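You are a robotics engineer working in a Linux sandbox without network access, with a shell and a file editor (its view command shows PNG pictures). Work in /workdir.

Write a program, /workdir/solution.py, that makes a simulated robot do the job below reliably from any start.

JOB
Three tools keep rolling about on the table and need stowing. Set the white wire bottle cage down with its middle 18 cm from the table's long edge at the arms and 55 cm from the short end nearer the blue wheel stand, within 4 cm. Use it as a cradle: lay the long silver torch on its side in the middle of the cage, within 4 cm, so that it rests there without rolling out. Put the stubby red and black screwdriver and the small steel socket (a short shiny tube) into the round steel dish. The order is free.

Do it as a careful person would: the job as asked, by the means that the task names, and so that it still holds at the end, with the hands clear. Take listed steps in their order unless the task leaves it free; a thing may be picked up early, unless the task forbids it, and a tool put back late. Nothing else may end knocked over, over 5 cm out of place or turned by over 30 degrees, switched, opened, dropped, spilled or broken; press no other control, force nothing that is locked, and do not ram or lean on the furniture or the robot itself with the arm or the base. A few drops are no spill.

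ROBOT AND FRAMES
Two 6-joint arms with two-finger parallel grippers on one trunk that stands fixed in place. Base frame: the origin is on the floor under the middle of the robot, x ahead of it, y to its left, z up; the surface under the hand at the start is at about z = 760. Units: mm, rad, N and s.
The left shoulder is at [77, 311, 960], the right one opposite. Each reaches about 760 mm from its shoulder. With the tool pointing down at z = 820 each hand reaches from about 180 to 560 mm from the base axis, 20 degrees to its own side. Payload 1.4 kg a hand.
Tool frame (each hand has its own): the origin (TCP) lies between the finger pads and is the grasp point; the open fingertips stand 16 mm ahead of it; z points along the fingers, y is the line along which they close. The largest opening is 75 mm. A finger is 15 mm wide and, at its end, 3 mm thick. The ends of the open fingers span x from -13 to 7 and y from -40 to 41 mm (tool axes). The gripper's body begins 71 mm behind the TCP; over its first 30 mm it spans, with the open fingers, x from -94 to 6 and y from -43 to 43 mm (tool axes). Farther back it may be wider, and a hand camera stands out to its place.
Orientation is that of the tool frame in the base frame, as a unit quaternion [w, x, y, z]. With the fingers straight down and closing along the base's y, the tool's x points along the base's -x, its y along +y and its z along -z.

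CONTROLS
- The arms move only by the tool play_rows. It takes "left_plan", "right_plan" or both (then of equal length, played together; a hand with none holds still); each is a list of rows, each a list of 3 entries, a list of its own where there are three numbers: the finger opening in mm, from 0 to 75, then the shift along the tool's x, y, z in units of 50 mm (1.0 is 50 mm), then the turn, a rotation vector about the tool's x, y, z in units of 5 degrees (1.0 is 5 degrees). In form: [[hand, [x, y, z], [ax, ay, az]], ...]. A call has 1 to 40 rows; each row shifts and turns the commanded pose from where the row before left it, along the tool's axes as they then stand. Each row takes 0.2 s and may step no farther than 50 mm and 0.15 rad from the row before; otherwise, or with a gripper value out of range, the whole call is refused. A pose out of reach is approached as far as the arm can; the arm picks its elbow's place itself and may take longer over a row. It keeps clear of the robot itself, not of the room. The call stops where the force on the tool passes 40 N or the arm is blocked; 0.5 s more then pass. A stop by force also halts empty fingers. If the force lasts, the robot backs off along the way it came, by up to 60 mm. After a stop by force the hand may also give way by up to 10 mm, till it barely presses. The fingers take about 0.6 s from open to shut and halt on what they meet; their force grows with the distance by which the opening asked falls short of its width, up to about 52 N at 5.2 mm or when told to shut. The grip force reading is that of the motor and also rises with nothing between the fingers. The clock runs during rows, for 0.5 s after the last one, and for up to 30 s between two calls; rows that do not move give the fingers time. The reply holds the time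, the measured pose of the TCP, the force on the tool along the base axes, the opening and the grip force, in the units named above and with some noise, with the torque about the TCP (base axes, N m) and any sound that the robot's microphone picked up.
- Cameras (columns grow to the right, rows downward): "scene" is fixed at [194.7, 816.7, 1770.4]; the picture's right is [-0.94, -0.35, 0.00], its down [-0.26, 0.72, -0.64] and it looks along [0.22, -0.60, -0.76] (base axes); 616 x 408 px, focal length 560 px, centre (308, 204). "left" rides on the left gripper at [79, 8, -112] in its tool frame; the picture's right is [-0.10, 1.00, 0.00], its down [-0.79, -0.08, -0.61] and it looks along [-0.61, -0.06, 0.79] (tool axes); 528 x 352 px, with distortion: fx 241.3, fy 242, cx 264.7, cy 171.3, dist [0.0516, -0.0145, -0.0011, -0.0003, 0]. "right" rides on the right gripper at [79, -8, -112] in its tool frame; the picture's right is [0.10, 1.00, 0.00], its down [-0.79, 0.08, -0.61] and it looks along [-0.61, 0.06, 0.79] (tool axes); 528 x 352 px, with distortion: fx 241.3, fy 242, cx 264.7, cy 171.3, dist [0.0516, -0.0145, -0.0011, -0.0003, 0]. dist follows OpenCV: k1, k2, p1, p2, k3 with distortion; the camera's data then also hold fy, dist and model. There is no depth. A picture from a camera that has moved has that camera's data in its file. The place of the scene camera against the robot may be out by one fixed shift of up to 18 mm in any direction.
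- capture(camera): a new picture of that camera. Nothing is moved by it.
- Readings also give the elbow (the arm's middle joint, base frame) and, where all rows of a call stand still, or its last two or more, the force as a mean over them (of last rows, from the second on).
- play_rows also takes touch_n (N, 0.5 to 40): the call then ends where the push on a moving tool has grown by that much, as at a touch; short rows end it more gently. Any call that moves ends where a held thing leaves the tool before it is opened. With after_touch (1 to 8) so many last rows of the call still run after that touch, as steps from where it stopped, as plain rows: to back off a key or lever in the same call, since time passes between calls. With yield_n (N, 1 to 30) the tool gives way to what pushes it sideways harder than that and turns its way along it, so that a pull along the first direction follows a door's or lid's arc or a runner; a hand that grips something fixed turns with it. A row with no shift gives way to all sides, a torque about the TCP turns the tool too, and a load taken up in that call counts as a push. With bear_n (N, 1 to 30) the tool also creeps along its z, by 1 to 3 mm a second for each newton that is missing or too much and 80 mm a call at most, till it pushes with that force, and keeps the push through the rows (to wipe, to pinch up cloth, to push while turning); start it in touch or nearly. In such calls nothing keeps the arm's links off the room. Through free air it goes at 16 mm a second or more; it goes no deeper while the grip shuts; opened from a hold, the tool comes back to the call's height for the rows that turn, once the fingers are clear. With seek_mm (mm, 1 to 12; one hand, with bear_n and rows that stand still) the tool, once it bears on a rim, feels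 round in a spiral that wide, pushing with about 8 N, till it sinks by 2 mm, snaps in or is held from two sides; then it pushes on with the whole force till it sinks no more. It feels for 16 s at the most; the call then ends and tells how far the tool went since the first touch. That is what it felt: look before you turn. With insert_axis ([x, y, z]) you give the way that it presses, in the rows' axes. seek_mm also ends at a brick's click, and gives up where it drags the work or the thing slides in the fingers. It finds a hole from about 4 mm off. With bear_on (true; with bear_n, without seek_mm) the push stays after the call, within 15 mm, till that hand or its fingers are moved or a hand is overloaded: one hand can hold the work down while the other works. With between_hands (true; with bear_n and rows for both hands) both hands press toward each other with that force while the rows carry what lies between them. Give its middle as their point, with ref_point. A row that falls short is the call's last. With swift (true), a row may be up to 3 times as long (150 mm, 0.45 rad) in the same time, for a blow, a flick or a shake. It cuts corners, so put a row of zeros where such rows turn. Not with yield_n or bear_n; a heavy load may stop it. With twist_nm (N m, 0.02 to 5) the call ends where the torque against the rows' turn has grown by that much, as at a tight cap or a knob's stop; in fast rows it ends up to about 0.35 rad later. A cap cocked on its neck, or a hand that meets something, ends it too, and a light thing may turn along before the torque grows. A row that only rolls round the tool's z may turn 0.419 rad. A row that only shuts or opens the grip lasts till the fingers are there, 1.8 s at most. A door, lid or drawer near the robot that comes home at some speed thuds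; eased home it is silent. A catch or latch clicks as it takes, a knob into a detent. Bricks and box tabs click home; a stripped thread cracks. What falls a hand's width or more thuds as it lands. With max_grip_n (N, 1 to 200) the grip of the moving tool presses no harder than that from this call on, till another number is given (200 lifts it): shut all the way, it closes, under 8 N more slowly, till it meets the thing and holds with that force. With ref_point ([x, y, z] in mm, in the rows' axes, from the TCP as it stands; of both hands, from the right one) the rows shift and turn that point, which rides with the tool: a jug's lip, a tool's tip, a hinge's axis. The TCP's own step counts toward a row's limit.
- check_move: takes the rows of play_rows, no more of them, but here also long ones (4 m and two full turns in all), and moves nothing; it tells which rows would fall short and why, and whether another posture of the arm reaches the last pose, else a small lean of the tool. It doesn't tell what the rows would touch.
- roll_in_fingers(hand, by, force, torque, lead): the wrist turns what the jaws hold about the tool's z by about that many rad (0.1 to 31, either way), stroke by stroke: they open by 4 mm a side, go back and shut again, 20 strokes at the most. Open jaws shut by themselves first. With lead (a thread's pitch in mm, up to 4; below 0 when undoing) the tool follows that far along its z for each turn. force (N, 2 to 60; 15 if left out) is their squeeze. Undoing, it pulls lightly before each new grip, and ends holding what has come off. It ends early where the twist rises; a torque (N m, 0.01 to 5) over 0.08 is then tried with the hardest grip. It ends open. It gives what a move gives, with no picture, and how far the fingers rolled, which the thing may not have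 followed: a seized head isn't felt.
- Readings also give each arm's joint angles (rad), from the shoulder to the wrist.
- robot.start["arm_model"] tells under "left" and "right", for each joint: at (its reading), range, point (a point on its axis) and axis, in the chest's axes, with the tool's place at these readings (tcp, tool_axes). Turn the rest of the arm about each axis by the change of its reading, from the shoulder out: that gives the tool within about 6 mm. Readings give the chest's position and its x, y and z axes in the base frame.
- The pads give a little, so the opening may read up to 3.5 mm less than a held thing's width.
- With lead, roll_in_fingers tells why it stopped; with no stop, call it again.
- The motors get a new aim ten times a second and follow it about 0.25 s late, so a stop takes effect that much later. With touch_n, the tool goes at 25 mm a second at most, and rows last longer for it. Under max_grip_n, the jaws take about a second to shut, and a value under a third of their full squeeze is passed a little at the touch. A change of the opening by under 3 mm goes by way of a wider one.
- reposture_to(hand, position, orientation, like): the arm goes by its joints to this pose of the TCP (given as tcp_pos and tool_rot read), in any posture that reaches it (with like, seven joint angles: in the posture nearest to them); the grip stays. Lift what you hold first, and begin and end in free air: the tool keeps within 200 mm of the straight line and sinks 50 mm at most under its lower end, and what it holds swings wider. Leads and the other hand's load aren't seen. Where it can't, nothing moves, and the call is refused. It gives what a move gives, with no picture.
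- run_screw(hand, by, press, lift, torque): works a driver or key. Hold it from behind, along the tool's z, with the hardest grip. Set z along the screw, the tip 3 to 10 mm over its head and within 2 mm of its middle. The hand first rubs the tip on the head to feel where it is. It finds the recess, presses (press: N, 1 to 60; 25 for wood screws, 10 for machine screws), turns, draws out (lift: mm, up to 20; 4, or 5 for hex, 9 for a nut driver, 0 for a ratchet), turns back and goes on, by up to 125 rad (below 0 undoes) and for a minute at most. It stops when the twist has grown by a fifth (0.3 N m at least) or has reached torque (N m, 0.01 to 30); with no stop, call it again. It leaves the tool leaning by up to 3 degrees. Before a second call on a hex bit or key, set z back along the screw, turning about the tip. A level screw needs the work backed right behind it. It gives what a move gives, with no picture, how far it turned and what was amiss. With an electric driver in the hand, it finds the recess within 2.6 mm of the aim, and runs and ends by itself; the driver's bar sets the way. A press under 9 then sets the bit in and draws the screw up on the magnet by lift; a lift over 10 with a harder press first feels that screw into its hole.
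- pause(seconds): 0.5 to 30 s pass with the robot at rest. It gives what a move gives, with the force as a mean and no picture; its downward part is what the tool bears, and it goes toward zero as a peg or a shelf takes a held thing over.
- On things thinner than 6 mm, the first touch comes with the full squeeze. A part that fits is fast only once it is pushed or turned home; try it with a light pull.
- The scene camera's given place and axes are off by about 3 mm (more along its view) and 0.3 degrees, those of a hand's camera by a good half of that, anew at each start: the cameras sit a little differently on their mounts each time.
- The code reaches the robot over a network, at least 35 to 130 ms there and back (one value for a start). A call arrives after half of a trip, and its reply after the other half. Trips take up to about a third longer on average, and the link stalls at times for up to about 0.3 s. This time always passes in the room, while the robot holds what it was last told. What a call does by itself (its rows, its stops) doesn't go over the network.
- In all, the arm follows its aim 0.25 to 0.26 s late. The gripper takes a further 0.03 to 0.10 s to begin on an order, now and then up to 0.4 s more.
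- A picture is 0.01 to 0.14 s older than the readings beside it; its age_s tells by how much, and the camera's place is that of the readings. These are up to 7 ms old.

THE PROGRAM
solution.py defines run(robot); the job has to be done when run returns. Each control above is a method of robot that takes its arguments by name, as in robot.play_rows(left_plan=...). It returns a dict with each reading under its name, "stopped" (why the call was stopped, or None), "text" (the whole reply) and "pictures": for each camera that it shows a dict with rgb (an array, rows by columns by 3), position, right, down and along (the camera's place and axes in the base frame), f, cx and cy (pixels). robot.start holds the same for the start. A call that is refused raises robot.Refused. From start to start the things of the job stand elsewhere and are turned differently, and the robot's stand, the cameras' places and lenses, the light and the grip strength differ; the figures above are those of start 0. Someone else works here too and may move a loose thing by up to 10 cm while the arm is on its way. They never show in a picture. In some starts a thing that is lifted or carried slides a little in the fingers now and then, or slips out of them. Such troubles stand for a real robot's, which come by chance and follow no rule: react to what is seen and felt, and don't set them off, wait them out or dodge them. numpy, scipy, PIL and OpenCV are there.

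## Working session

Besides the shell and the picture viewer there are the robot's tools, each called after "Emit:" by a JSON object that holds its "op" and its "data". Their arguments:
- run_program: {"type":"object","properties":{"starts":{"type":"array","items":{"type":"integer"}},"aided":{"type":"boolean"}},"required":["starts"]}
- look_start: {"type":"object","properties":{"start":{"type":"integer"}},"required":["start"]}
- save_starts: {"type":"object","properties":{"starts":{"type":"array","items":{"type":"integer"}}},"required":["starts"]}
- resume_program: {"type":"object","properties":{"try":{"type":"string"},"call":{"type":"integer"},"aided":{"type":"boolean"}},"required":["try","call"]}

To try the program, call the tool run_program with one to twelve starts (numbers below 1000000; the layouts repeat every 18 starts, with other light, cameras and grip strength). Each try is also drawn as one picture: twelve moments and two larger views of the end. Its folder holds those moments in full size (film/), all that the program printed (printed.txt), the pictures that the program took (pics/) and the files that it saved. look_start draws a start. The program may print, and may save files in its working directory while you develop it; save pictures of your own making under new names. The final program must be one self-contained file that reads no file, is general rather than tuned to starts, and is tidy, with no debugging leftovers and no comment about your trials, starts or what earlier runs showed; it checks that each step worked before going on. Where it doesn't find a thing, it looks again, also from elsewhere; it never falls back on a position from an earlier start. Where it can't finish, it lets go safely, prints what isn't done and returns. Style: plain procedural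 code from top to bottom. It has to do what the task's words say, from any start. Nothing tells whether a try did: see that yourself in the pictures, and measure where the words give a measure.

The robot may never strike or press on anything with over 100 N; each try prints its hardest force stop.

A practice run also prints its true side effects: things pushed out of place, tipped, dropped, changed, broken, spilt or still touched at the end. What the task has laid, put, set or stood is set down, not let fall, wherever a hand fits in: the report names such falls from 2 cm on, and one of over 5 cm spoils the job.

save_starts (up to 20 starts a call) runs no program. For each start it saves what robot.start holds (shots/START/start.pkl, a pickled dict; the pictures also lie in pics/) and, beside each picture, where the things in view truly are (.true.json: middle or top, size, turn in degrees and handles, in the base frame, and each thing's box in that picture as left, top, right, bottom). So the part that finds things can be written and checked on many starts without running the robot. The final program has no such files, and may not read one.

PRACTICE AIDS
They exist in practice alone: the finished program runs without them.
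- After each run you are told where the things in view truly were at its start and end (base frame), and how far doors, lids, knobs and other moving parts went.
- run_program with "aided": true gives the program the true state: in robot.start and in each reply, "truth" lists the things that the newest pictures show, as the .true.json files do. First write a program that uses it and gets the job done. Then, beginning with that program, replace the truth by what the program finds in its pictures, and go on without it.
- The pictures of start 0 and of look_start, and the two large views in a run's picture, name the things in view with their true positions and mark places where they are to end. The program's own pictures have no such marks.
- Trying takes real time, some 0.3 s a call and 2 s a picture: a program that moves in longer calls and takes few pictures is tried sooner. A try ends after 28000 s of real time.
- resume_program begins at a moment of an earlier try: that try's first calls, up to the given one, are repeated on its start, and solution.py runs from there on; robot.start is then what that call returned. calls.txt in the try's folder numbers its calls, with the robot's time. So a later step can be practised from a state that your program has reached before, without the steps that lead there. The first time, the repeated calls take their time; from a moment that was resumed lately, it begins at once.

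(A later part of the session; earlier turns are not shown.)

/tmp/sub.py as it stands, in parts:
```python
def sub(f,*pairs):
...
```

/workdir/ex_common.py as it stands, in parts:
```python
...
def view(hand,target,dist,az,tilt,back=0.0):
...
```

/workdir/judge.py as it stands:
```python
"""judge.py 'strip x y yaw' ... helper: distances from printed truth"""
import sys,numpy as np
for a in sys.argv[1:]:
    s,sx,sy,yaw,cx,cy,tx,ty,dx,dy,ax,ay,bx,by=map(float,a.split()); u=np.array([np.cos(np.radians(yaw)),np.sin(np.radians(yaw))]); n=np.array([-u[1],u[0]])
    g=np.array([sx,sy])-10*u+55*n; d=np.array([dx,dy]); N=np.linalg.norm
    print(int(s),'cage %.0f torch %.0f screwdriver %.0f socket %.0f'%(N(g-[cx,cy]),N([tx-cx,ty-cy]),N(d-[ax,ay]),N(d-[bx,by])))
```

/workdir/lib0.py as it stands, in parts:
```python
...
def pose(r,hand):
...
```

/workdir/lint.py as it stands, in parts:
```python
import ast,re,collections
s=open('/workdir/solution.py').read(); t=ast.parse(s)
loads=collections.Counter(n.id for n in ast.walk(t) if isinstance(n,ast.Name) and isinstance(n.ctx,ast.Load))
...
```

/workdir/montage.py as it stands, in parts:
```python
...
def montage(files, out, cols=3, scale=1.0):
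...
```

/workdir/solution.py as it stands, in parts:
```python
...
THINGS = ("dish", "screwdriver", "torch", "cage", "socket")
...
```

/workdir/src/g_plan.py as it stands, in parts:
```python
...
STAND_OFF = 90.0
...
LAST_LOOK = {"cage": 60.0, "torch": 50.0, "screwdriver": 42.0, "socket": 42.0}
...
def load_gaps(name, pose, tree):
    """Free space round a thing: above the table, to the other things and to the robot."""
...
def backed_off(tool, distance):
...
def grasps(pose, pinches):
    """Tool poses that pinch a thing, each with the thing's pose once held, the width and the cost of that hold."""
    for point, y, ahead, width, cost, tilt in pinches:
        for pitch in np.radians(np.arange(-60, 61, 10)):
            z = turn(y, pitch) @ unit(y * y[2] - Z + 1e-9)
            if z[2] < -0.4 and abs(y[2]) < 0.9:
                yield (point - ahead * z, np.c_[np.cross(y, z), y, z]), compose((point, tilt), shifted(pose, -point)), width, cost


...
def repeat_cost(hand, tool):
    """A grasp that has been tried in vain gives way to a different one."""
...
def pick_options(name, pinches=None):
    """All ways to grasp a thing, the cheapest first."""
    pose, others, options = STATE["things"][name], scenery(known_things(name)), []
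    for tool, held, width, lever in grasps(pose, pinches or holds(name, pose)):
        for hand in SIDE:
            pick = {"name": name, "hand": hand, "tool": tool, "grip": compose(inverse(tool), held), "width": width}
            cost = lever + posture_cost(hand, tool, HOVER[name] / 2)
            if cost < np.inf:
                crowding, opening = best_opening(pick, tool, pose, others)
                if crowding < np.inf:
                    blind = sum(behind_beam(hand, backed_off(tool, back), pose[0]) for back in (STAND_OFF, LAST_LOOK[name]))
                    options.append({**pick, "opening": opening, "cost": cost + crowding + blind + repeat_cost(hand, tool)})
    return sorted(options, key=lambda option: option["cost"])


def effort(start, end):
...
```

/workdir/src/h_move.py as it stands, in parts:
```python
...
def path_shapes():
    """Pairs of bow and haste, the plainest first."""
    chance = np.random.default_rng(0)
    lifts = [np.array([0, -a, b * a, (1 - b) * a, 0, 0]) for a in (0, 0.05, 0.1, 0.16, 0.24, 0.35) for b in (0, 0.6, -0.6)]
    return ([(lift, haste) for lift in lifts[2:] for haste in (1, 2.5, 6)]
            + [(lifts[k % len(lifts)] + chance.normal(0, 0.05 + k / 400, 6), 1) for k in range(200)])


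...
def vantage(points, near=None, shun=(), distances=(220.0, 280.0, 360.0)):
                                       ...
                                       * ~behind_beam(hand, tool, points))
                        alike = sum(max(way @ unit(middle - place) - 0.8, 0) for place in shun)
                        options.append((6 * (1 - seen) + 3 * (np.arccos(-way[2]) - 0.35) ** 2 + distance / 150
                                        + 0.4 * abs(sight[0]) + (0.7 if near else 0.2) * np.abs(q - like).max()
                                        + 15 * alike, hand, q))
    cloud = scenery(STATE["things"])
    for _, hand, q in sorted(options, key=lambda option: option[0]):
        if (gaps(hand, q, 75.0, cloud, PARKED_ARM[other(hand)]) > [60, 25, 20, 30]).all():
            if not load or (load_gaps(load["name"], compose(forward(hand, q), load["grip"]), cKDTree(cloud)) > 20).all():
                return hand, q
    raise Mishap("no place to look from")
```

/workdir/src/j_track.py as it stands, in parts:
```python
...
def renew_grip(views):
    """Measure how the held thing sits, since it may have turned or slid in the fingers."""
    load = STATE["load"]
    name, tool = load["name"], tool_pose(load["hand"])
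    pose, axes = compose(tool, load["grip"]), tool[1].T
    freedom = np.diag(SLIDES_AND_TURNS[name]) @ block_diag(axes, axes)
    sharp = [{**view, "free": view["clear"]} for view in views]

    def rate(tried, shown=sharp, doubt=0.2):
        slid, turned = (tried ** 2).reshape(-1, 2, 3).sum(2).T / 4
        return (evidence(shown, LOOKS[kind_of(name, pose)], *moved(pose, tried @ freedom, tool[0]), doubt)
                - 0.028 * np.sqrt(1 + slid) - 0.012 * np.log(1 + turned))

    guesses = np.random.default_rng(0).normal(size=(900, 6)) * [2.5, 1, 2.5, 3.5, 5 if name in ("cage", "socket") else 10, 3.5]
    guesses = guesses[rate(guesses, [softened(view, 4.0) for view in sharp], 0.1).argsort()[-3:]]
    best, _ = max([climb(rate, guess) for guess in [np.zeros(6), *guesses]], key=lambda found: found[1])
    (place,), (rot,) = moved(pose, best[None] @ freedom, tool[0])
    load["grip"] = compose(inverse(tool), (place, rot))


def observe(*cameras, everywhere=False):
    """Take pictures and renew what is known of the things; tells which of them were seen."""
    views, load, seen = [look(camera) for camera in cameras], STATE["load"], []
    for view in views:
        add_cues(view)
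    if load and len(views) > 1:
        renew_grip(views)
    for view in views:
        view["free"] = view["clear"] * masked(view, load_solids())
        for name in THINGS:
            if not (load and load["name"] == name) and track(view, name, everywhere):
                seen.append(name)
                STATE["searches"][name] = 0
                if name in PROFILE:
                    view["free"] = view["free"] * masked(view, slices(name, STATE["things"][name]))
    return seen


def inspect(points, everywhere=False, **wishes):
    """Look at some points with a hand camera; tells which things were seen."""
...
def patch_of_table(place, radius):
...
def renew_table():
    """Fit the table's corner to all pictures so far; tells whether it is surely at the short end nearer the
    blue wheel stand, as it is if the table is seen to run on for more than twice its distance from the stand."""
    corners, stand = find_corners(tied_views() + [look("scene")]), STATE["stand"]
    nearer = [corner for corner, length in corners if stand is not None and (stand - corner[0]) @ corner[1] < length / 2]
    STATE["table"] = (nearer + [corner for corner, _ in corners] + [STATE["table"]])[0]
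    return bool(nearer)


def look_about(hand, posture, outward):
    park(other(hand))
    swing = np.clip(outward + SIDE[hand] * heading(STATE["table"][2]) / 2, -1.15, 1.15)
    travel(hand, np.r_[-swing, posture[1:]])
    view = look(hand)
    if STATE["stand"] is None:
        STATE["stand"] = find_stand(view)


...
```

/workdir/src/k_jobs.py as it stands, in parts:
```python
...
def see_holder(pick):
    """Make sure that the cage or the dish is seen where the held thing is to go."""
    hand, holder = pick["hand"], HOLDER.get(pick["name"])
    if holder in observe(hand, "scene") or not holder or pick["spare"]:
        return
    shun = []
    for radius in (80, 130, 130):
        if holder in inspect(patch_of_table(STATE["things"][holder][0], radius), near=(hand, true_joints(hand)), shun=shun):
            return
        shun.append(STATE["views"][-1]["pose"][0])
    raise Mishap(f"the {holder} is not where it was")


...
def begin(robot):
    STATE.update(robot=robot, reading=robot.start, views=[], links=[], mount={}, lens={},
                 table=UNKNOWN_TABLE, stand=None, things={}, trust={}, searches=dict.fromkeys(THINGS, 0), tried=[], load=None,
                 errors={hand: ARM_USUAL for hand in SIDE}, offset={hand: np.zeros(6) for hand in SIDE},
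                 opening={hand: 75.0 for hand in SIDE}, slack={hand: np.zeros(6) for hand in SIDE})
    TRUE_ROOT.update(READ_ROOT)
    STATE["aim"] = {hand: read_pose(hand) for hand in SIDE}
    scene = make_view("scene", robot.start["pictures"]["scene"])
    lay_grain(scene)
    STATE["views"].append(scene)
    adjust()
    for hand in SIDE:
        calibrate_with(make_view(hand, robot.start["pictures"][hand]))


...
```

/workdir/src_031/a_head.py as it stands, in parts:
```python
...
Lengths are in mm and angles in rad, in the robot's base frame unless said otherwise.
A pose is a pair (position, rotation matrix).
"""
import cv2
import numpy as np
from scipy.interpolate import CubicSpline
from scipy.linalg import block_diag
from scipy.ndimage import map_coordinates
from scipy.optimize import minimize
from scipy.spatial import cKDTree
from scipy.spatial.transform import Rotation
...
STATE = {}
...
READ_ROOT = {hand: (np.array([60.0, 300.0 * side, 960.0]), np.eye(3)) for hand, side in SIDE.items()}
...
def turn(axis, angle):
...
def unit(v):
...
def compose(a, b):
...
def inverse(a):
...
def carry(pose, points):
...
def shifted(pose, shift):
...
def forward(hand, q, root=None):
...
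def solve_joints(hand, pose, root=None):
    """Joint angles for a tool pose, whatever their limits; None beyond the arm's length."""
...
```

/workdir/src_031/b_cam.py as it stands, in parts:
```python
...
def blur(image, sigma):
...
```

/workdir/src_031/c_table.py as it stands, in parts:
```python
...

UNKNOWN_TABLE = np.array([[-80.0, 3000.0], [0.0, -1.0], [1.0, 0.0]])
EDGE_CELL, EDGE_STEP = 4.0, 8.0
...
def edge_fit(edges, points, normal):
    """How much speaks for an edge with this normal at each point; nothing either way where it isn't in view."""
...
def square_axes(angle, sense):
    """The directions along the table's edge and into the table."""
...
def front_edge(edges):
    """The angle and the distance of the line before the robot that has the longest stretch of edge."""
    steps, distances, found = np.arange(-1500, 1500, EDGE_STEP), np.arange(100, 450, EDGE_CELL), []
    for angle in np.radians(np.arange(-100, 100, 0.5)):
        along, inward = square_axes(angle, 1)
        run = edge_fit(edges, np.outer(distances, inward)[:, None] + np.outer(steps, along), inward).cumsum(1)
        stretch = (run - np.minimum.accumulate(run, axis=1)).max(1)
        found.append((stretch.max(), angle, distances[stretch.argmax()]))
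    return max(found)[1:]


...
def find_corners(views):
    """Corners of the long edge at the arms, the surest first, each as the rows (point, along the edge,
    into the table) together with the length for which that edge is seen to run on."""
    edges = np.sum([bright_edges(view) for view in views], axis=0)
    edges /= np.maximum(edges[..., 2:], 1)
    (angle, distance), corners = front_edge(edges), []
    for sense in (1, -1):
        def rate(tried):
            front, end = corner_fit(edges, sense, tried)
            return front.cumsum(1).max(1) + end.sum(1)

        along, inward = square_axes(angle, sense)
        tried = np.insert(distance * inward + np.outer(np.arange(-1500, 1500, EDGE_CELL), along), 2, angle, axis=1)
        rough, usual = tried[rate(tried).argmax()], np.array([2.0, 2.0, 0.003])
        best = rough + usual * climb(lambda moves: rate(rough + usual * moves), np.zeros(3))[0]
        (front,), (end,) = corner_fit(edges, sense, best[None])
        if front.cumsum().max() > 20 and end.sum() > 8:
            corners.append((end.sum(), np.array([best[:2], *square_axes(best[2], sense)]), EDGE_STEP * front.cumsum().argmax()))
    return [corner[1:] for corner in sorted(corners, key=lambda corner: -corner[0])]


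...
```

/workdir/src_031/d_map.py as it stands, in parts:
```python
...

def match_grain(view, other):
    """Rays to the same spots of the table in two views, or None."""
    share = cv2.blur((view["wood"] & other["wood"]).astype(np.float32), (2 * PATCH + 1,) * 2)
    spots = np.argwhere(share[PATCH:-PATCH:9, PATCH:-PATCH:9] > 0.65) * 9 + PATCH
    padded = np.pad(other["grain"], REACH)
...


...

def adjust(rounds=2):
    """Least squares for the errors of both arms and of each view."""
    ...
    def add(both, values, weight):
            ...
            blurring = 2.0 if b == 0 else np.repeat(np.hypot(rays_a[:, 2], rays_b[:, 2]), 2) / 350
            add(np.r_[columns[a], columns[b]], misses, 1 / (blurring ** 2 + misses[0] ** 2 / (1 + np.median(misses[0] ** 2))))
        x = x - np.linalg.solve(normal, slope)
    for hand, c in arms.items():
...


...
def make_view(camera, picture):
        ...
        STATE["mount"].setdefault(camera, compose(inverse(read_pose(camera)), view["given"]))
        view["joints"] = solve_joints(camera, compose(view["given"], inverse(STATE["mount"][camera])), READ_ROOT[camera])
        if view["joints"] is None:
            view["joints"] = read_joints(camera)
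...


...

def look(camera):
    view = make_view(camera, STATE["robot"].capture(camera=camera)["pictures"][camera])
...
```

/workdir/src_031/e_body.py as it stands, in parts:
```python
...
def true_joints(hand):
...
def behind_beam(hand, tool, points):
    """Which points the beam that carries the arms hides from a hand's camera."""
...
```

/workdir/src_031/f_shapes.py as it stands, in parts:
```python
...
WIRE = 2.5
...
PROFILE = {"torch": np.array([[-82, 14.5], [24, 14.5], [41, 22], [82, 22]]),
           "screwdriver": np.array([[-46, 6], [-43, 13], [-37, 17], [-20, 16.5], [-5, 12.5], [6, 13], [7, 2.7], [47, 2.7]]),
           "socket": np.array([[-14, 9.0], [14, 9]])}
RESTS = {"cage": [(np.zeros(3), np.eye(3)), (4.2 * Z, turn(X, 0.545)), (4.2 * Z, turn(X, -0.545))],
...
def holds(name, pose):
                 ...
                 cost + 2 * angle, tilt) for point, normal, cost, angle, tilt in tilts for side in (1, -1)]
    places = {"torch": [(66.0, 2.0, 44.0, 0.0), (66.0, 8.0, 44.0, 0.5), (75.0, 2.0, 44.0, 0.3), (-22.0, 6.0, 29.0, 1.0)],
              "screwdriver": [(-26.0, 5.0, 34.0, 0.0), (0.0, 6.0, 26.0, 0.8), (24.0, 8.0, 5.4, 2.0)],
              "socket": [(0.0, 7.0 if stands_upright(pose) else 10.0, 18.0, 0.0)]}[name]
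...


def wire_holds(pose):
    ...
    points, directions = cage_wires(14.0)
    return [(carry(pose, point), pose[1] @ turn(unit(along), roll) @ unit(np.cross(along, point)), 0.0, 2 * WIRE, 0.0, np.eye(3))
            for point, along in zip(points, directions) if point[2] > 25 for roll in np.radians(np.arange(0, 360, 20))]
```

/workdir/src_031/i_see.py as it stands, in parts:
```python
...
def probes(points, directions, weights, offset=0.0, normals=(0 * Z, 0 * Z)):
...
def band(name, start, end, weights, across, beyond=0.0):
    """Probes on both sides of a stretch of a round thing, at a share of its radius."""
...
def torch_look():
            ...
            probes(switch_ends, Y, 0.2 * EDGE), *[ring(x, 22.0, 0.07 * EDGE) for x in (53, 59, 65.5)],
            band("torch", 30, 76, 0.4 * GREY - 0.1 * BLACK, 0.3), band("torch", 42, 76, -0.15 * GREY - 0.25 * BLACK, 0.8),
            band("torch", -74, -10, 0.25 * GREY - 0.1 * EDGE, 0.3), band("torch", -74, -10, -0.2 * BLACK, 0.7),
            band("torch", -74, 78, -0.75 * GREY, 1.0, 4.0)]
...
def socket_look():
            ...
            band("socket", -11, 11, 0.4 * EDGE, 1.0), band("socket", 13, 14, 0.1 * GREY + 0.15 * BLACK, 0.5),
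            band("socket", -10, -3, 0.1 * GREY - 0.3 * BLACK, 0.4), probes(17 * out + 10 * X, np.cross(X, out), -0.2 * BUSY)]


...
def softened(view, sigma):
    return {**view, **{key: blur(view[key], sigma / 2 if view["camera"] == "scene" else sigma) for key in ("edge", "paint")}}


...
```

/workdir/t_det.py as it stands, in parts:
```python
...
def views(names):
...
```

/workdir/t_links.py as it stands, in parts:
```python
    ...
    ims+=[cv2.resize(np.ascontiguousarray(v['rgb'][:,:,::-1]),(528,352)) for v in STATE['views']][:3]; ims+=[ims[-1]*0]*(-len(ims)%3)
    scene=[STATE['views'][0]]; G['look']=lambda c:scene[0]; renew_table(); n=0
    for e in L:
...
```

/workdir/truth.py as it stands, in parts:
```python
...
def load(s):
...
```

```bash
cd /workdir && export OMP_NUM_THREADS=1 && cat > /tmp/e.py <<'E'
import sys; sys.path.insert(0,'/workdir')
from sub import *
sub('src/a_head.py',("from scipy.ndimage import map_coordinates\nfrom scipy.optimize import minimize\n",""),
('''A pose is a pair (position, rotation matrix).
''','''A pose is a pair (position, rotation matrix).

The program calibrates its arms and cameras on the table's wood grain, finds the table's corner and the
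things by their shapes, and then moves one thing after another, looking before and after each step.
The job itself is in run, at the end.
'''))
sub('src/c_table.py',
("""            corners.append((end.sum(), np.array([best[:2], *square_axes(best[2], sense)]), EDGE_STEP * front.cumsum().argmax()))
""","""            corner = np.array([best[:2], *square_axes(best[2], sense)])
            corners.append((end.sum(), corner, EDGE_STEP * front.cumsum().argmax()))
"""),
("return [corner[1:] for corner in sorted(corners, key=lambda corner: -corner[0])]","return [found[1:] for found in sorted(corners, key=lambda found: -found[0])]"),
("        run = edge_fit(edges, np.outer(distances, inward)[:, None] + np.outer(steps, along), inward).cumsum(1)\n        stretch = (run - np.minimum.accumulate(run, axis=1)).max(1)",
 "        total = edge_fit(edges, np.outer(distances, inward)[:, None] + np.outer(steps, along), inward).cumsum(1)\n        stretch = (total - np.minimum.accumulate(total, axis=1)).max(1)"),
("UNKNOWN_TABLE = ","# The table is three rows: its corner, the way along its long edge and the way into it. Till that is\n# found, everything before the robot counts as table.\nUNKNOWN_TABLE = "))
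s=open('src/d_map.py').read(); i=s.index('def match_grain'); j=s.index('def adjust'); import re
part=s[i:j]; part=re.sub(r'\bother\b','earlier',part); part=re.sub(r'\bfit\b','match',part); open('src/d_map.py','w').write(s[:i]+part+s[j:])
sub('src/d_map.py',
("""            add(np.r_[columns[a], columns[b]], misses, 1 / (blurring ** 2 + misses[0] ** 2 / (1 + np.median(misses[0] ** 2))))
""","""            outlying = misses[0] ** 2 / (1 + np.median(misses[0] ** 2))
            add(np.r_[columns[a], columns[b]], misses, 1 / (blurring ** 2 + outlying))
"""),
("""        view["joints"] = solve_joints(camera, compose(view["given"], inverse(STATE["mount"][camera])), READ_ROOT[camera])
""","""        tool = compose(view["given"], inverse(STATE["mount"][camera]))
        view["joints"] = solve_joints(camera, tool, READ_ROOT[camera])
"""),
("def look(camera):","def take_view(camera):"),
("""            di = (match[j, i + 1] - match[j, i - 1]) / (4 * peak - 2 * match[j, i + 1] - 2 * match[j, i - 1] + 1e-6)
            dj = (match[j + 1, i] - match[j - 1, i]) / (4 * peak - 2 * match[j + 1, i] - 2 * match[j - 1, i] + 1e-6)
""","""            di, dj = [(after - before) / (4 * peak - 2 * after - 2 * before + 1e-6)
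                      for before, _, after in (match[j, i - 1:i + 2], match[j - 1:j + 2, i])]
"""),
("""    shared = [(view["wood"] & earlier["wood"]).sum() for earlier in views[1:index] if STATE["table"] is not UNKNOWN_TABLE]
""","""    hand_views = [] if STATE["table"] is UNKNOWN_TABLE else views[1:index]
    shared = [(view["wood"] & earlier["wood"]).sum() for earlier in hand_views]
"""))
s=open('src/e_body.py').read(); open('src/e_body.py','w').write(s.rstrip('\n')+'\n')
sub('src/f_shapes.py',
("[-5, 12.5], [6, 13], [7, 2.7], [47, 2.7]]),","[-5, 12.5], [6, 13],\n                                    [7, 2.7], [47, 2.7]]),"),
("(75.0, 2.0, 44.0, 0.3), (-22.0, 6.0, 29.0, 1.0)],","(75.0, 2.0, 44.0, 0.3),\n                        (-22.0, 6.0, 29.0, 1.0)],"),
("""    return [(carry(pose, point), pose[1] @ turn(unit(along), roll) @ unit(np.cross(along, point)), 0.0, 2 * WIRE, 0.0, np.eye(3))
""","""    return [(carry(pose, point), pose[1] @ turn(unit(along), roll) @ unit(np.cross(along, point)),
             0.0, 2 * WIRE, 0.0, np.eye(3))
"""))
sub('src/g_plan.py',
("""                yield (point - ahead * z, np.c_[np.cross(y, z), y, z]), compose((point, tilt), shifted(pose, -point)), width, cost
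""","""                tool = point - ahead * z, np.c_[np.cross(y, z), y, z]
                yield tool, compose((point, tilt), shifted(pose, -point)), width, cost
"""),
("""                    blind = sum(behind_beam(hand, backed_off(tool, back), pose[0]) for back in (STAND_OFF, LAST_LOOK[name]))
                    options.append({**pick, "opening": opening, "cost": cost + crowding + blind + repeat_cost(hand, tool)})
""","""                    blind = sum(behind_beam(hand, backed_off(tool, back), pose[0])
                                for back in (STAND_OFF, LAST_LOOK[name]))
                    cost += crowding + blind + repeat_cost(hand, tool)
                    options.append({**pick, "opening": opening, "cost": cost})
"""))
sub('src/h_move.py',
("""    lifts = [np.array([0, -a, b * a, (1 - b) * a, 0, 0]) for a in (0, 0.05, 0.1, 0.16, 0.24, 0.35) for b in (0, 0.6, -0.6)]
    return ([(lift, haste) for lift in lifts[2:] for haste in (1, 2.5, 6)]
            + [(lifts[k % len(lifts)] + chance""","""    bows = [np.array([0, -a, b * a, (1 - b) * a, 0, 0])
            for a in (0, 0.05, 0.1, 0.16, 0.24, 0.35) for b in (0, 0.6, -0.6)]
    return ([(bow, haste) for bow in bows[2:] for haste in (1, 2.5, 6)]
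            + [(bows[k % len(bows)] + chance"""),
("""            if not load or (load_gaps(load["name"], compose(forward(hand, q), load["grip"]), cKDTree(cloud)) > 20).all():
""","""            if not load or load_gaps(load["name"], compose(forward(hand, q), load["grip"]), cKDTree(cloud)).min() > 20:
"""))
sub('src/i_see.py',
("""0.3), band("torch", 42, 76,""","""0.3),
            band("torch", 42, 76,"""),
("""0.4), probes(17 * out""","""0.4),
            probes(17 * out"""),
("""    return {**view, **{key: blur(view[key], sigma / 2 if view["camera"] == "scene" else sigma) for key in ("edge", "paint")}}
""","""    sigma = sigma / 2 if view["camera"] == "scene" else sigma
    return {**view, "edge": blur(view["edge"], sigma), "paint": blur(view["paint"], sigma)}
"""))
sub('src/j_track.py',
("""    guesses = np.random.default_rng(0).normal(size=(900, 6)) * [2.5, 1, 2.5, 3.5, 5 if name in ("cage", "socket") else 10, 3.5]
""","""    spread = [2.5, 1, 2.5, 3.5, 5 if name in ("cage", "socket") else 10, 3.5]
    guesses = np.random.default_rng(0).normal(size=(900, 6)) * spread
"""),
("""    nearer = [corner for corner, length in corners if stand is not None and""","""    nearer = [corner for corner, length in corners
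              if stand is not None and"""),
("[look(camera) for","[take_view(camera) for"),('[look("scene")]','[take_view("scene")]'),("view = look(hand)","view = take_view(hand)"))
sub('src/k_jobs.py',
("""        if holder in inspect(patch_of_table(STATE["things"][holder][0], radius), near=(hand, true_joints(hand)), shun=shun):
""","""        patch = patch_of_table(STATE["things"][holder][0], radius)
        if holder in inspect(patch, near=(hand, true_joints(hand)), shun=shun):
"""),
("""mount={}, lens={},
                 table=UNKNOWN_TABLE, stand=None, things={}""","""mount={}, lens={}, table=UNKNOWN_TABLE, stand=None,
                 things={}"""))
E
python /tmp/e.py; sed -i "s/G\['look'\]/G['take_view']/" t_table4.py t_relink*.py t_links.py t_stand.py; ./build.sh; python lint.py; (python t_table4.py 0 9 & python t_draw.py 2 4; wait); python -c "
import numpy as np; np.set_printoptions(precision=1,suppress=True,linewidth=170); print(np.load('/tmp/tab0.npy'))"
```

```text
1968 solution.py
unused ['run']
twice []
long [(1900, 122)]
blank3 []
prints ['print(f"Trouble: {mishap}.")', 'print("Not done: nothing is stowed, since no end of the table is seen.")', 'print(f"Not done: the {name} is not seen in its place.")']
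[]
Counter({'things': 34, 'views': 15, 'trust': 11, 'table': 10, 'load': 10, 'opening': 10, 'links': 7, 'reading': 7, 'mount': 5, 'errors': 4, 'aim': 4, 'offset': 3, 'robot': 3, 'tried': 3, 'slack': 3, 'searches': 3, 'stand': 3, 'lens': 2})
2  scre l d25+55 min87 h83 r6 0s| sock l d31+49 min85 h83 r18 0s| ca| torc l d46+10 min59 h105 r17 0s|
3  scre r d34+23 min64 h115 r9 0s| so| ca| ca| torc l d37+41 min82 h107 r9 0s|
[[   0.     2.6    1.     3.     1.     0.9   -0.2    0.9  435.1    1.  1424. ]
 [ 104.     7.4    1.     3.2    1.     3.    -1.4    2.7  441.     1.  1416. ]
 [ 110.     0.1    1.     0.     1.     0.1   -0.1   -0.   432.1    1.  1328. ]
 [ 126.     2.     1.     3.2    1.     1.5    1.2    0.9  439.     1.  1608. ]
 [ 203.     1.8    0.     0.6    0.     1.5   -1.4    0.7  440.6    1.   760. ]
 [ 212.     1.3    1.     3.7    1.     2.6   -0.6    2.5  441.9    1.  1440. ]
 [ 220.     3.7    1.     6.2    1.     3.7    3.3    1.6  438.5    1.  1800. ]]
```

```bash
cd /workdir && python - <<'E'
from sub import *
sub('src/k_jobs.py',
("""    STATE.update(robot=robot, reading=robot.start, views=[], links=[], mount={}, lens={}, table=UNKNOWN_TABLE, stand=None,
                 things={}, trust={}, searches=dict.fromkeys(THINGS, 0), tried=[], load=None,
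""","""    STATE.update(robot=robot, reading=robot.start, views=[], links=[], mount={}, lens={},
                 table=UNKNOWN_TABLE, stand=None, things={}, trust={},
                 searches=dict.fromkeys(THINGS, 0), tried=[], load=None,
"""))
E
./build.sh; python lint.py | head -4; cp solution.py final_033.py
```

```text
1969 solution.py
unused ['run']
twice []
long []
blank3 []
```

Emit:
{"op": "run_program", "data": {"starts": [227,228,229,230,231,232]}}

```text
start 227: the program ran to its end; ended at 329 s after 183 calls; force stops 0; side effects: none; picture: runs/033_start227/film.png
truly, at the start (base frame, mm): bottle cage middle [612.0, 214.0, 794.0], turned -81.0 degrees; table front strip top [498.0, 53.0, 760.0], turned -135.0 degrees; torch middle [424.0, 71.0, 782.0], turned -135.0 degrees; stubby screwdriver middle [263.0, -69.0, 776.0], turned -48.0 degrees; parts dish top [407.0, -124.0, 774.0], turned -135.0 degrees; 13 mm socket middle [319.0, -59.0, 774.0], turned -156.0 degrees; steel parts dish middle [407.0, -124.0, 781.0], turned -135.0 degrees; left pedal middle [502.0, -247.0, 772.0], turned -123.0 degrees; worn brake pad middle [412.0, -331.0, 765.0], turned -145.0 degrees; left pedal spindle middle [472.0, -294.0, 772.0], turned to -0.0 degrees (shut 0.0, open 360.0); new brake pad middle [453.0, -374.0, 765.0], turned -136.0 degrees; 16-tooth sprocket middle [332.0, -417.0, 761.0], turned -135.0 degrees; tyre lever middle [643.0, -131.0, 764.0], turned -51.0 degrees
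truly, at the end (base frame, mm): bottle cage middle [545.0, 21.0, 794.0], turned -95.0 degrees; table front strip top [498.0, 53.0, 760.0], turned -135.0 degrees; torch middle [545.0, -3.0, 787.0], turned -97.0 degrees; stubby screwdriver middle [399.0, -137.0, 790.0], turned -40.0 degrees; parts dish top [407.0, -124.0, 774.0], turned -135.0 degrees; 13 mm socket middle [429.0, -108.0, 788.0], turned 115.0 degrees; 16-tooth sprocket middle [332.0, -417.0, 761.0], turned -135.0 degrees; 18-tooth sprocket middle [407.0, -477.0, 761.0], turned -115.0 degrees; jockey wheel middle [185.0, -584.0, 767.0], turned -135.0 degrees; worn brake pad middle [412.0, -331.0, 765.0], turned -145.0 degrees; new brake pad middle [453.0, -374.0, 765.0], turned -136.0 degrees; worn brake pad middle [498.0, -421.0, 765.0], turned -127.0 degrees; gear tray middle [107.0, -587.0, 777.0], turned 125.0 degrees; 21-tooth sprocket middle [481.0, -537.0, 761.0], turned -95.0 degrees; left pedal spindle middle [472.0, -294.0, 772.0], turned to -0.0 degrees (shut 0.0, open 360.0); new brake pad middle [538.0, -464.0, 765.0], turned -118.0 degrees
truly, parts that move: left pedal spindle turns from 0 (shut) to 360 (open) degrees: -0 at the start, -0 to -0 on the way, -0 at the end; right pedal spindle turns from 0 (shut) to 360 (open) degrees: -0 at the start, -0 to -0 on the way, -0 at the end; bell lever turns from 0 (shut) to 20 (open) degrees: -0 at the start, -0 to -0 on the way, -0 at the end; lamp key slides from 0 (shut) to 2 (open) mm: -0 at the start, -0 to -0 on the way, -0 at the end

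start 228: the program ran to its end; ended at 316 s after 167 calls; force stops 0; side effects: none; picture: runs/033_start228/film.png
truly, at the start (base frame, mm): bottle cage middle [417.0, 572.0, 794.0], turned -88.0 degrees; table front strip top [365.0, 340.0, 760.0], turned -90.0 degrees; torch middle [281.0, 290.0, 782.0], turned -100.0 degrees; stubby screwdriver middle [287.0, 126.0, 776.0], turned 92.0 degrees; parts dish top [439.0, 122.0, 774.0], turned -176.0 degrees; 13 mm socket middle [379.0, -126.0, 774.0], turned 172.0 degrees; jockey wheel middle [524.0, -326.0, 767.0], turned -70.0 degrees; gear tray middle [541.0, -390.0, 777.0], turned 170.0 degrees; derailleur cage middle [522.0, -460.0, 806.0], slid to -0.0 (shut 0.0, open 12.0); front derailleur middle [536.0, -426.0, 782.0], turned -90.0 degrees; jockey wheel middle [594.0, -332.0, 767.0], turned -90.0 degrees; 16-tooth sprocket middle [580.0, -110.0, 761.0], turned -90.0 degrees; saddle middle [529.0, -620.0, 793.0], turned -167.0 degrees; 18-tooth sprocket middle [675.0, -100.0, 761.0], turned -70.0 degrees; worn brake pad middle [576.0, 7.0, 765.0], turned -100.0 degrees; new brake pad middle [635.0, 6.0, 765.0], turned -91.0 degrees
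truly, at the end (base frame, mm): bottle cage middle [420.0, 354.0, 794.0], turned -96.0 degrees; table front strip top [365.0, 340.0, 760.0], turned -90.0 degrees; torch middle [418.0, 330.0, 786.0], turned -96.0 degrees; stubby screwdriver middle [451.0, 132.0, 790.0], turned 101.0 degrees; parts dish top [439.0, 122.0, 774.0], turned -176.0 degrees; 13 mm socket middle [408.0, 124.0, 788.0], turned 173.0 degrees; derailleur cage middle [522.0, -460.0, 806.0], slid to -0.0 (shut 0.0, open 12.0); derailleur clamp band middle [536.0, -399.0, 790.0], turned to 0.0 degrees (shut 0.0, open 100.0); front derailleur middle [536.0, -426.0, 782.0], turned -90.0 degrees; saddle middle [529.0, -620.0, 793.0], turned -167.0 degrees; gear tray middle [541.0, -390.0, 777.0], turned 170.0 degrees; jockey wheel middle [524.0, -326.0, 767.0], turned -70.0 degrees; bell lever middle [576.0, 468.0, 777.0], turned to -0.0 degrees (shut 0.0, open 20.0); jockey wheel middle [594.0, -332.0, 767.0], turned -90.0 degrees; bicycle bell middle [624.0, 485.0, 782.0], turned -70.0 degrees; tyre lever middle [610.0, 385.0, 764.0], turned 8.0 degrees
truly, parts that move: derailleur cage slides from 0 (shut) to 12 (open) mm: -0 at the start, -0 to -0 on the way, -0 at the end; bell lever turns from 0 (shut) to 20 (open) degrees: -0 at the start, -0 to -0 on the way, -0 at the end; lamp key slides from 0 (shut) to 2 (open) mm: -0 at the start, -0 to -0 on the way, -0 at the end; left pedal spindle turns from 0 (shut) to 360 (open) degrees: -0 at the start, -0 to -0 on the way, -0 at the end; right pedal spindle turns from 0 (shut) to 360 (open) degrees: -0 at the start, -0 to -0 on the way, -0 at the end; derailleur clamp band turns from 0 (shut) to 100 (open) degrees: 0 at the start, 0 to 0 on the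 way, 0 at the end

start 229: the program ran to its end; ended at 319 s after 178 calls; force stops 0; side effects: none; picture: runs/033_start229/film.png
truly, at the start (base frame, mm): bottle cage middle [596.0, 27.0, 794.0], turned -138.0 degrees; table front strip top [534.0, 18.0, 760.0], turned -135.0 degrees; torch middle [449.0, 64.0, 782.0], turned -125.0 degrees; stubby screwdriver middle [335.0, -82.0, 776.0], turned -128.0 degrees; parts dish top [414.0, -168.0, 774.0], turned -137.0 degrees; 13 mm socket middle [243.0, -151.0, 774.0], turned 20.0 degrees; steel parts dish middle [414.0, -168.0, 781.0], turned -137.0 degrees; worn brake pad middle [448.0, -367.0, 765.0], turned -145.0 degrees; left pedal spindle middle [507.0, -330.0, 772.0], turned to -0.0 degrees (shut 0.0, open 360.0); left pedal middle [537.0, -283.0, 772.0], turned -123.0 degrees; new brake pad middle [488.0, -410.0, 765.0], turned -136.0 degrees; 16-tooth sprocket middle [368.0, -453.0, 761.0], turned -135.0 degrees; right pedal spindle middle [578.0, -387.0, 772.0], turned to -0.0 degrees (shut 0.0, open 360.0); worn brake pad middle [533.0, -457.0, 765.0], turned -127.0 degrees; right pedal middle [622.0, -354.0, 772.0], turned -143.0 degrees; 18-tooth sprocket middle [442.0, -513.0, 761.0], turned -115.0 degrees
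truly, at the end (base frame, mm): bottle cage middle [586.0, -11.0, 794.0], turned -156.0 degrees; table front strip top [534.0, 18.0, 760.0], turned -135.0 degrees; torch middle [564.0, -21.0, 787.0], turned -156.0 degrees; stubby screwdriver middle [399.0, -168.0, 790.0], turned -119.0 degrees; parts dish top [414.0, -168.0, 774.0], turned -137.0 degrees; 13 mm socket middle [438.0, -188.0, 788.0], turned -96.0 degrees; 16-tooth sprocket middle [368.0, -453.0, 761.0], turned -135.0 degrees; jockey wheel middle [176.0, -566.0, 767.0], turned -115.0 degrees; 18-tooth sprocket middle [442.0, -513.0, 761.0], turned -115.0 degrees; worn brake pad middle [448.0, -367.0, 765.0], turned -145.0 degrees; jockey wheel middle [221.0, -620.0, 767.0], turned -135.0 degrees; new brake pad middle [488.0, -410.0, 765.0], turned -136.0 degrees; derailleur clamp band middle [132.0, -626.0, 790.0], turned to 0.0 degrees (shut 0.0, open 100.0); gear tray middle [142.0, -623.0, 777.0], turned 125.0 degrees; worn brake pad middle [533.0, -457.0, 765.0], turned -127.0 degrees; left pedal spindle middle [507.0, -330.0, 772.0], turned to -0.0 degrees (shut 0.0, open 360.0)
truly, parts that move: left pedal spindle turns from 0 (shut) to 360 (open) degrees: -0 at the start, -0 to -0 on the way, -0 at the end; right pedal spindle turns from 0 (shut) to 360 (open) degrees: -0 at the start, -0 to -0 on the way, -0 at the end; derailleur clamp band turns from 0 (shut) to 100 (open) degrees: 0 at the start, 0 to 0 on the way, 0 at the end; bell lever turns from 0 (shut) to 20 (open) degrees: -0 at the start, -0 to -0 on the way, -0 at the end; lamp key slides from 0 (shut) to 2 (open) mm: -0 at the start, -0 to -0 on the way, -0 at the end

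start 230: the program ran to its end; ended at 318 s after 172 calls; force stops 0; side effects: none; picture: runs/033_start230/film.png
truly, at the start (base frame, mm): bottle cage middle [643.0, 223.0, 794.0], turned -166.0 degrees; table front strip top [534.0, 18.0, 760.0], turned -135.0 degrees; torch middle [460.0, 35.0, 782.0], turned -135.0 degrees; stubby screwdriver middle [261.0, -176.0, 776.0], turned 42.0 degrees; parts dish top [442.0, -159.0, 774.0], turned -135.0 degrees; 13 mm socket middle [243.0, -328.0, 774.0], turned 107.0 degrees; steel parts dish middle [442.0, -159.0, 781.0], turned -135.0 degrees; worn brake pad middle [448.0, -367.0, 765.0], turned -145.0 degrees; left pedal middle [537.0, -283.0, 772.0], turned -123.0 degrees; left pedal spindle middle [507.0, -330.0, 772.0], turned to -0.0 degrees (shut 0.0, open 360.0); new brake pad middle [489.0, -409.0, 765.0], turned -136.0 degrees; 16-tooth sprocket middle [368.0, -452.0, 761.0], turned -135.0 degrees; right pedal spindle middle [578.0, -387.0, 772.0], turned to -0.0 degrees (shut 0.0, open 360.0); tyre lever middle [679.0, -167.0, 764.0], turned -51.0 degrees; right pedal middle [622.0, -353.0, 772.0], turned -143.0 degrees
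truly, at the end (base frame, mm): bottle cage middle [581.0, -15.0, 794.0], turned 166.0 degrees; table front strip top [534.0, 18.0, 760.0], turned -135.0 degrees; torch middle [557.0, -8.0, 787.0], turned 168.0 degrees; stubby screwdriver middle [453.0, -165.0, 790.0], turned 41.0 degrees; parts dish top [442.0, -159.0, 774.0], turned -135.0 degrees; 13 mm socket middle [433.0, -130.0, 788.0], turned 106.0 degrees; 16-tooth sprocket middle [368.0, -452.0, 761.0], turned -135.0 degrees; jockey wheel middle [176.0, -565.0, 767.0], turned -115.0 degrees; jockey wheel middle [221.0, -620.0, 767.0], turned -135.0 degrees; 18-tooth sprocket middle [442.0, -513.0, 761.0], turned -115.0 degrees; worn brake pad middle [448.0, -367.0, 765.0], turned -145.0 degrees; derailleur clamp band middle [133.0, -626.0, 790.0], turned to 0.0 degrees (shut 0.0, open 100.0); gear tray middle [142.0, -623.0, 777.0], turned 125.0 degrees; new brake pad middle [489.0, -409.0, 765.0], turned -136.0 degrees; front derailleur middle [113.0, -645.0, 782.0], turned -135.0 degrees; derailleur cage middle [79.0, -659.0, 806.0], slid to -0.0 (shut 0.0, open 12.0)
truly, parts that move: left pedal spindle turns from 0 (shut) to 360 (open) degrees: -0 at the start, -0 to -0 on the way, -0 at the end; right pedal spindle turns from 0 (shut) to 360 (open) degrees: -0 at the start, -0 to -0 on the way, -0 at the end; derailleur cage slides from 0 (shut) to 12 (open) mm: -0 at the start, -0 to -0 on the way, -0 at the end; bell lever turns from 0 (shut) to 20 (open) degrees: -0 at the start, -0 to -0 on the way, -0 at the end; derailleur clamp band turns from 0 (shut) to 100 (open) degrees: 0 at the start, 0 to 0 on the way, 0 at the end

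start 231: the program ran to its end; ended at 297 s after 146 calls; force stops 0; side effects: none; picture: runs/033_start231/film.png
truly, at the start (base frame, mm): bottle cage middle [440.0, 480.0, 794.0], turned 121.0 degrees; table front strip top [365.0, 340.0, 760.0], turned -90.0 degrees; torch middle [283.0, 306.0, 782.0], turned -85.0 degrees; stubby screwdriver middle [287.0, 74.0, 776.0], turned 100.0 degrees; parts dish top [411.0, 118.0, 774.0], turned 1.0 degrees; 13 mm socket middle [442.0, 11.0, 774.0], turned 149.0 degrees; steel parts dish middle [411.0, 118.0, 781.0], turned 1.0 degrees; worn brake pad middle [576.0, 7.0, 765.0], turned -100.0 degrees; left pedal spindle middle [592.0, 75.0, 772.0], turned to -0.0 degrees (shut 0.0, open 360.0); left pedal middle [580.0, 130.0, 772.0], turned -78.0 degrees; 16-tooth sprocket middle [580.0, -110.0, 761.0], turned -90.0 degrees; new brake pad middle [635.0, 6.0, 765.0], turned -91.0 degrees
truly, at the end (base frame, mm): bottle cage middle [421.0, 347.0, 794.0], turned -96.0 degrees; table front strip top [365.0, 340.0, 760.0], turned -90.0 degrees; torch middle [420.0, 324.0, 787.0], turned -97.0 degrees; stubby screwdriver middle [396.0, 124.0, 790.0], turned 100.0 degrees; parts dish top [411.0, 118.0, 774.0], turned 1.0 degrees; 13 mm socket middle [440.0, 119.0, 788.0], turned -151.0 degrees; derailleur cage middle [522.0, -460.0, 806.0], slid to -0.0 (shut 0.0, open 12.0); derailleur clamp band middle [536.0, -399.0, 790.0], turned to 0.0 degrees (shut 0.0, open 100.0); front derailleur middle [536.0, -426.0, 782.0], turned -90.0 degrees; saddle middle [529.0, -620.0, 793.0], turned -167.0 degrees; gear tray middle [541.0, -390.0, 777.0], turned 170.0 degrees; jockey wheel middle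 [524.0, -326.0, 767.0], turned -70.0 degrees; bell lever middle [576.0, 468.0, 777.0], turned to -0.0 degrees (shut 0.0, open 20.0); bicycle bell middle [624.0, 485.0, 782.0], turned -70.0 degrees; tyre lever middle [610.0, 385.0, 764.0], turned 8.0 degrees; tyre lever middle [604.0, 349.0, 764.0], turned 1.0 degrees
truly, parts that move: left pedal spindle turns from 0 (shut) to 360 (open) degrees: -0 at the start, -0 to -0 on the way, -0 at the end; derailleur cage slides from 0 (shut) to 12 (open) mm: -0 at the start, -0 to -0 on the way, -0 at the end; derailleur clamp band turns from 0 (shut) to 100 (open) degrees: 0 at the start, 0 to 0 on the way, 0 at the end; derailleur cable arm turns from 0 (shut) to 25 (open) degrees: -0 at the start, -0 to -0 on the way, -0 at the end; bell lever turns from 0 (shut) to 20 (open) degrees: -0 at the start, -0 to -0 on the way, -0 at the end; lamp key slides from 0 (shut) to 2 (open) mm: -0 at the start, -0 to -0 on the way, -0 at the end; right pedal spindle turns from 0 (shut) to 360 (open) degrees: -0 at the start, -0 to -0 on the way, -0 at the end

start 232: the program ran to its end; ended at 346 s after 187 calls; force stops 0; side effects: none; picture: runs/033_start232/film.png
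truly, at the start (base frame, mm): bottle cage middle [755.0, 111.0, 794.0], turned -44.0 degrees; table front strip top [534.0, 18.0, 760.0], turned -135.0 degrees; torch middle [483.0, 110.0, 782.0], turned -140.0 degrees; stubby screwdriver middle [292.0, -98.0, 776.0], turned -41.0 degrees; parts dish top [426.0, -163.0, 774.0], turned -48.0 degrees; 13 mm socket middle [337.0, -282.0, 774.0], turned -91.0 degrees; steel parts dish middle [426.0, -163.0, 781.0], turned -48.0 degrees; worn brake pad middle [448.0, -367.0, 765.0], turned -145.0 degrees; left pedal middle [537.0, -283.0, 772.0], turned -123.0 degrees; left pedal spindle middle [507.0, -330.0, 772.0], turned to -0.0 degrees (shut 0.0, open 360.0); new brake pad middle [489.0, -409.0, 765.0], turned -136.0 degrees; 16-tooth sprocket middle [368.0, -452.0, 761.0], turned -135.0 degrees; right pedal spindle middle [578.0, -387.0, 772.0], turned to -0.0 degrees (shut 0.0, open 360.0); right pedal middle [622.0, -353.0, 772.0], turned -143.0 degrees; worn brake pad middle [533.0, -456.0, 765.0], turned -127.0 degrees; tyre lever middle [679.0, -167.0, 764.0], turned -51.0 degrees
truly, at the end (base frame, mm): bottle cage middle [581.0, -16.0, 794.0], turned -119.0 degrees; table front strip top [534.0, 18.0, 760.0], turned -135.0 degrees; torch middle [571.0, -37.0, 787.0], turned -121.0 degrees; stubby screwdriver middle [438.0, -154.0, 790.0], turned -40.0 degrees; parts dish top [426.0, -163.0, 774.0], turned -48.0 degrees; 13 mm socket middle [415.0, -192.0, 788.0], turned -92.0 degrees; 16-tooth sprocket middle [368.0, -452.0, 761.0], turned -135.0 degrees; jockey wheel middle [176.0, -565.0, 767.0], turned -115.0 degrees; 18-tooth sprocket middle [442.0, -513.0, 761.0], turned -115.0 degrees; worn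 brake pad middle [448.0, -367.0, 765.0], turned -145.0 degrees; jockey wheel middle [221.0, -620.0, 767.0], turned -135.0 degrees; new brake pad middle [489.0, -409.0, 765.0], turned -136.0 degrees; derailleur clamp band middle [133.0, -626.0, 790.0], turned to 0.0 degrees (shut 0.0, open 100.0); gear tray middle [142.0, -623.0, 777.0], turned 125.0 degrees; worn brake pad middle [533.0, -456.0, 765.0], turned -127.0 degrees; left pedal spindle middle [507.0, -330.0, 772.0], turned to -0.0 degrees (shut 0.0, open 360.0)
truly, parts that move: left pedal spindle turns from 0 (shut) to 360 (open) degrees: -0 at the start, -0 to -0 on the way, -0 at the end; right pedal spindle turns from 0 (shut) to 360 (open) degrees: -0 at the start, -0 to -0 on the way, -0 at the end; derailleur clamp band turns from 0 (shut) to 100 (open) degrees: 0 at the start, 0 to 0 on the way, 0 at the end; derailleur cage slides from 0 (shut) to 12 (open) mm: -0 at the start, -0 to -0 on the way, -0 at the end; derailleur cable arm turns from 0 (shut) to 25 (open) degrees: -0 at the start, -0 to -0 on the way, -0 at the end; bell lever turns from 0 (shut) to 20 (open) degrees: -0 at the start, -0 to -0 on the way, -0 at the end; lamp key slides from 0 (shut) to 2 (open) mm: -0 at the start, -0 to -0 on the way, -0 at the end
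```

```bash
cd /workdir; python judge.py "227 498 53 -135 545 21 545 -3 407 -124 399 -137 429 -108" "228 365 340 -90 420 354 418 330 439 122 451 132 408 124" "229 534 18 -135 586 -11 564 -21 414 -168 399 -168 438 -188" "230 534 18 -135 581 -15 557 -8 442 -159 453 -165 433 -130" "231 365 340 -90 421 347 420 324 411 118 396 124 440 119" "232 534 18 -135 581 -16 571 -37 426 -163 438 -154 415 -192"; cat > ends.py <<'E'
import sys,glob,cv2
from montage import montage
montage([cv2.resize(cv2.imread(sorted(glob.glob(d+'/film/*.png'))[-1]),(616,408)) for d in sorted(glob.glob(f'runs/{sys.argv[1]}_*'))],'v/a.png',3,0.85)
E
python ends.py 033
```

```text
227 cage 1 torch 24 screwdriver 15 socket 27
228 cage 4 torch 24 screwdriver 16 socket 31
229 cage 7 torch 24 screwdriver 15 socket 31
230 cage 2 torch 25 screwdriver 13 socket 30
231 cage 3 torch 23 screwdriver 16 socket 29
232 cage 2 torch 23 screwdriver 15 socket 31
```

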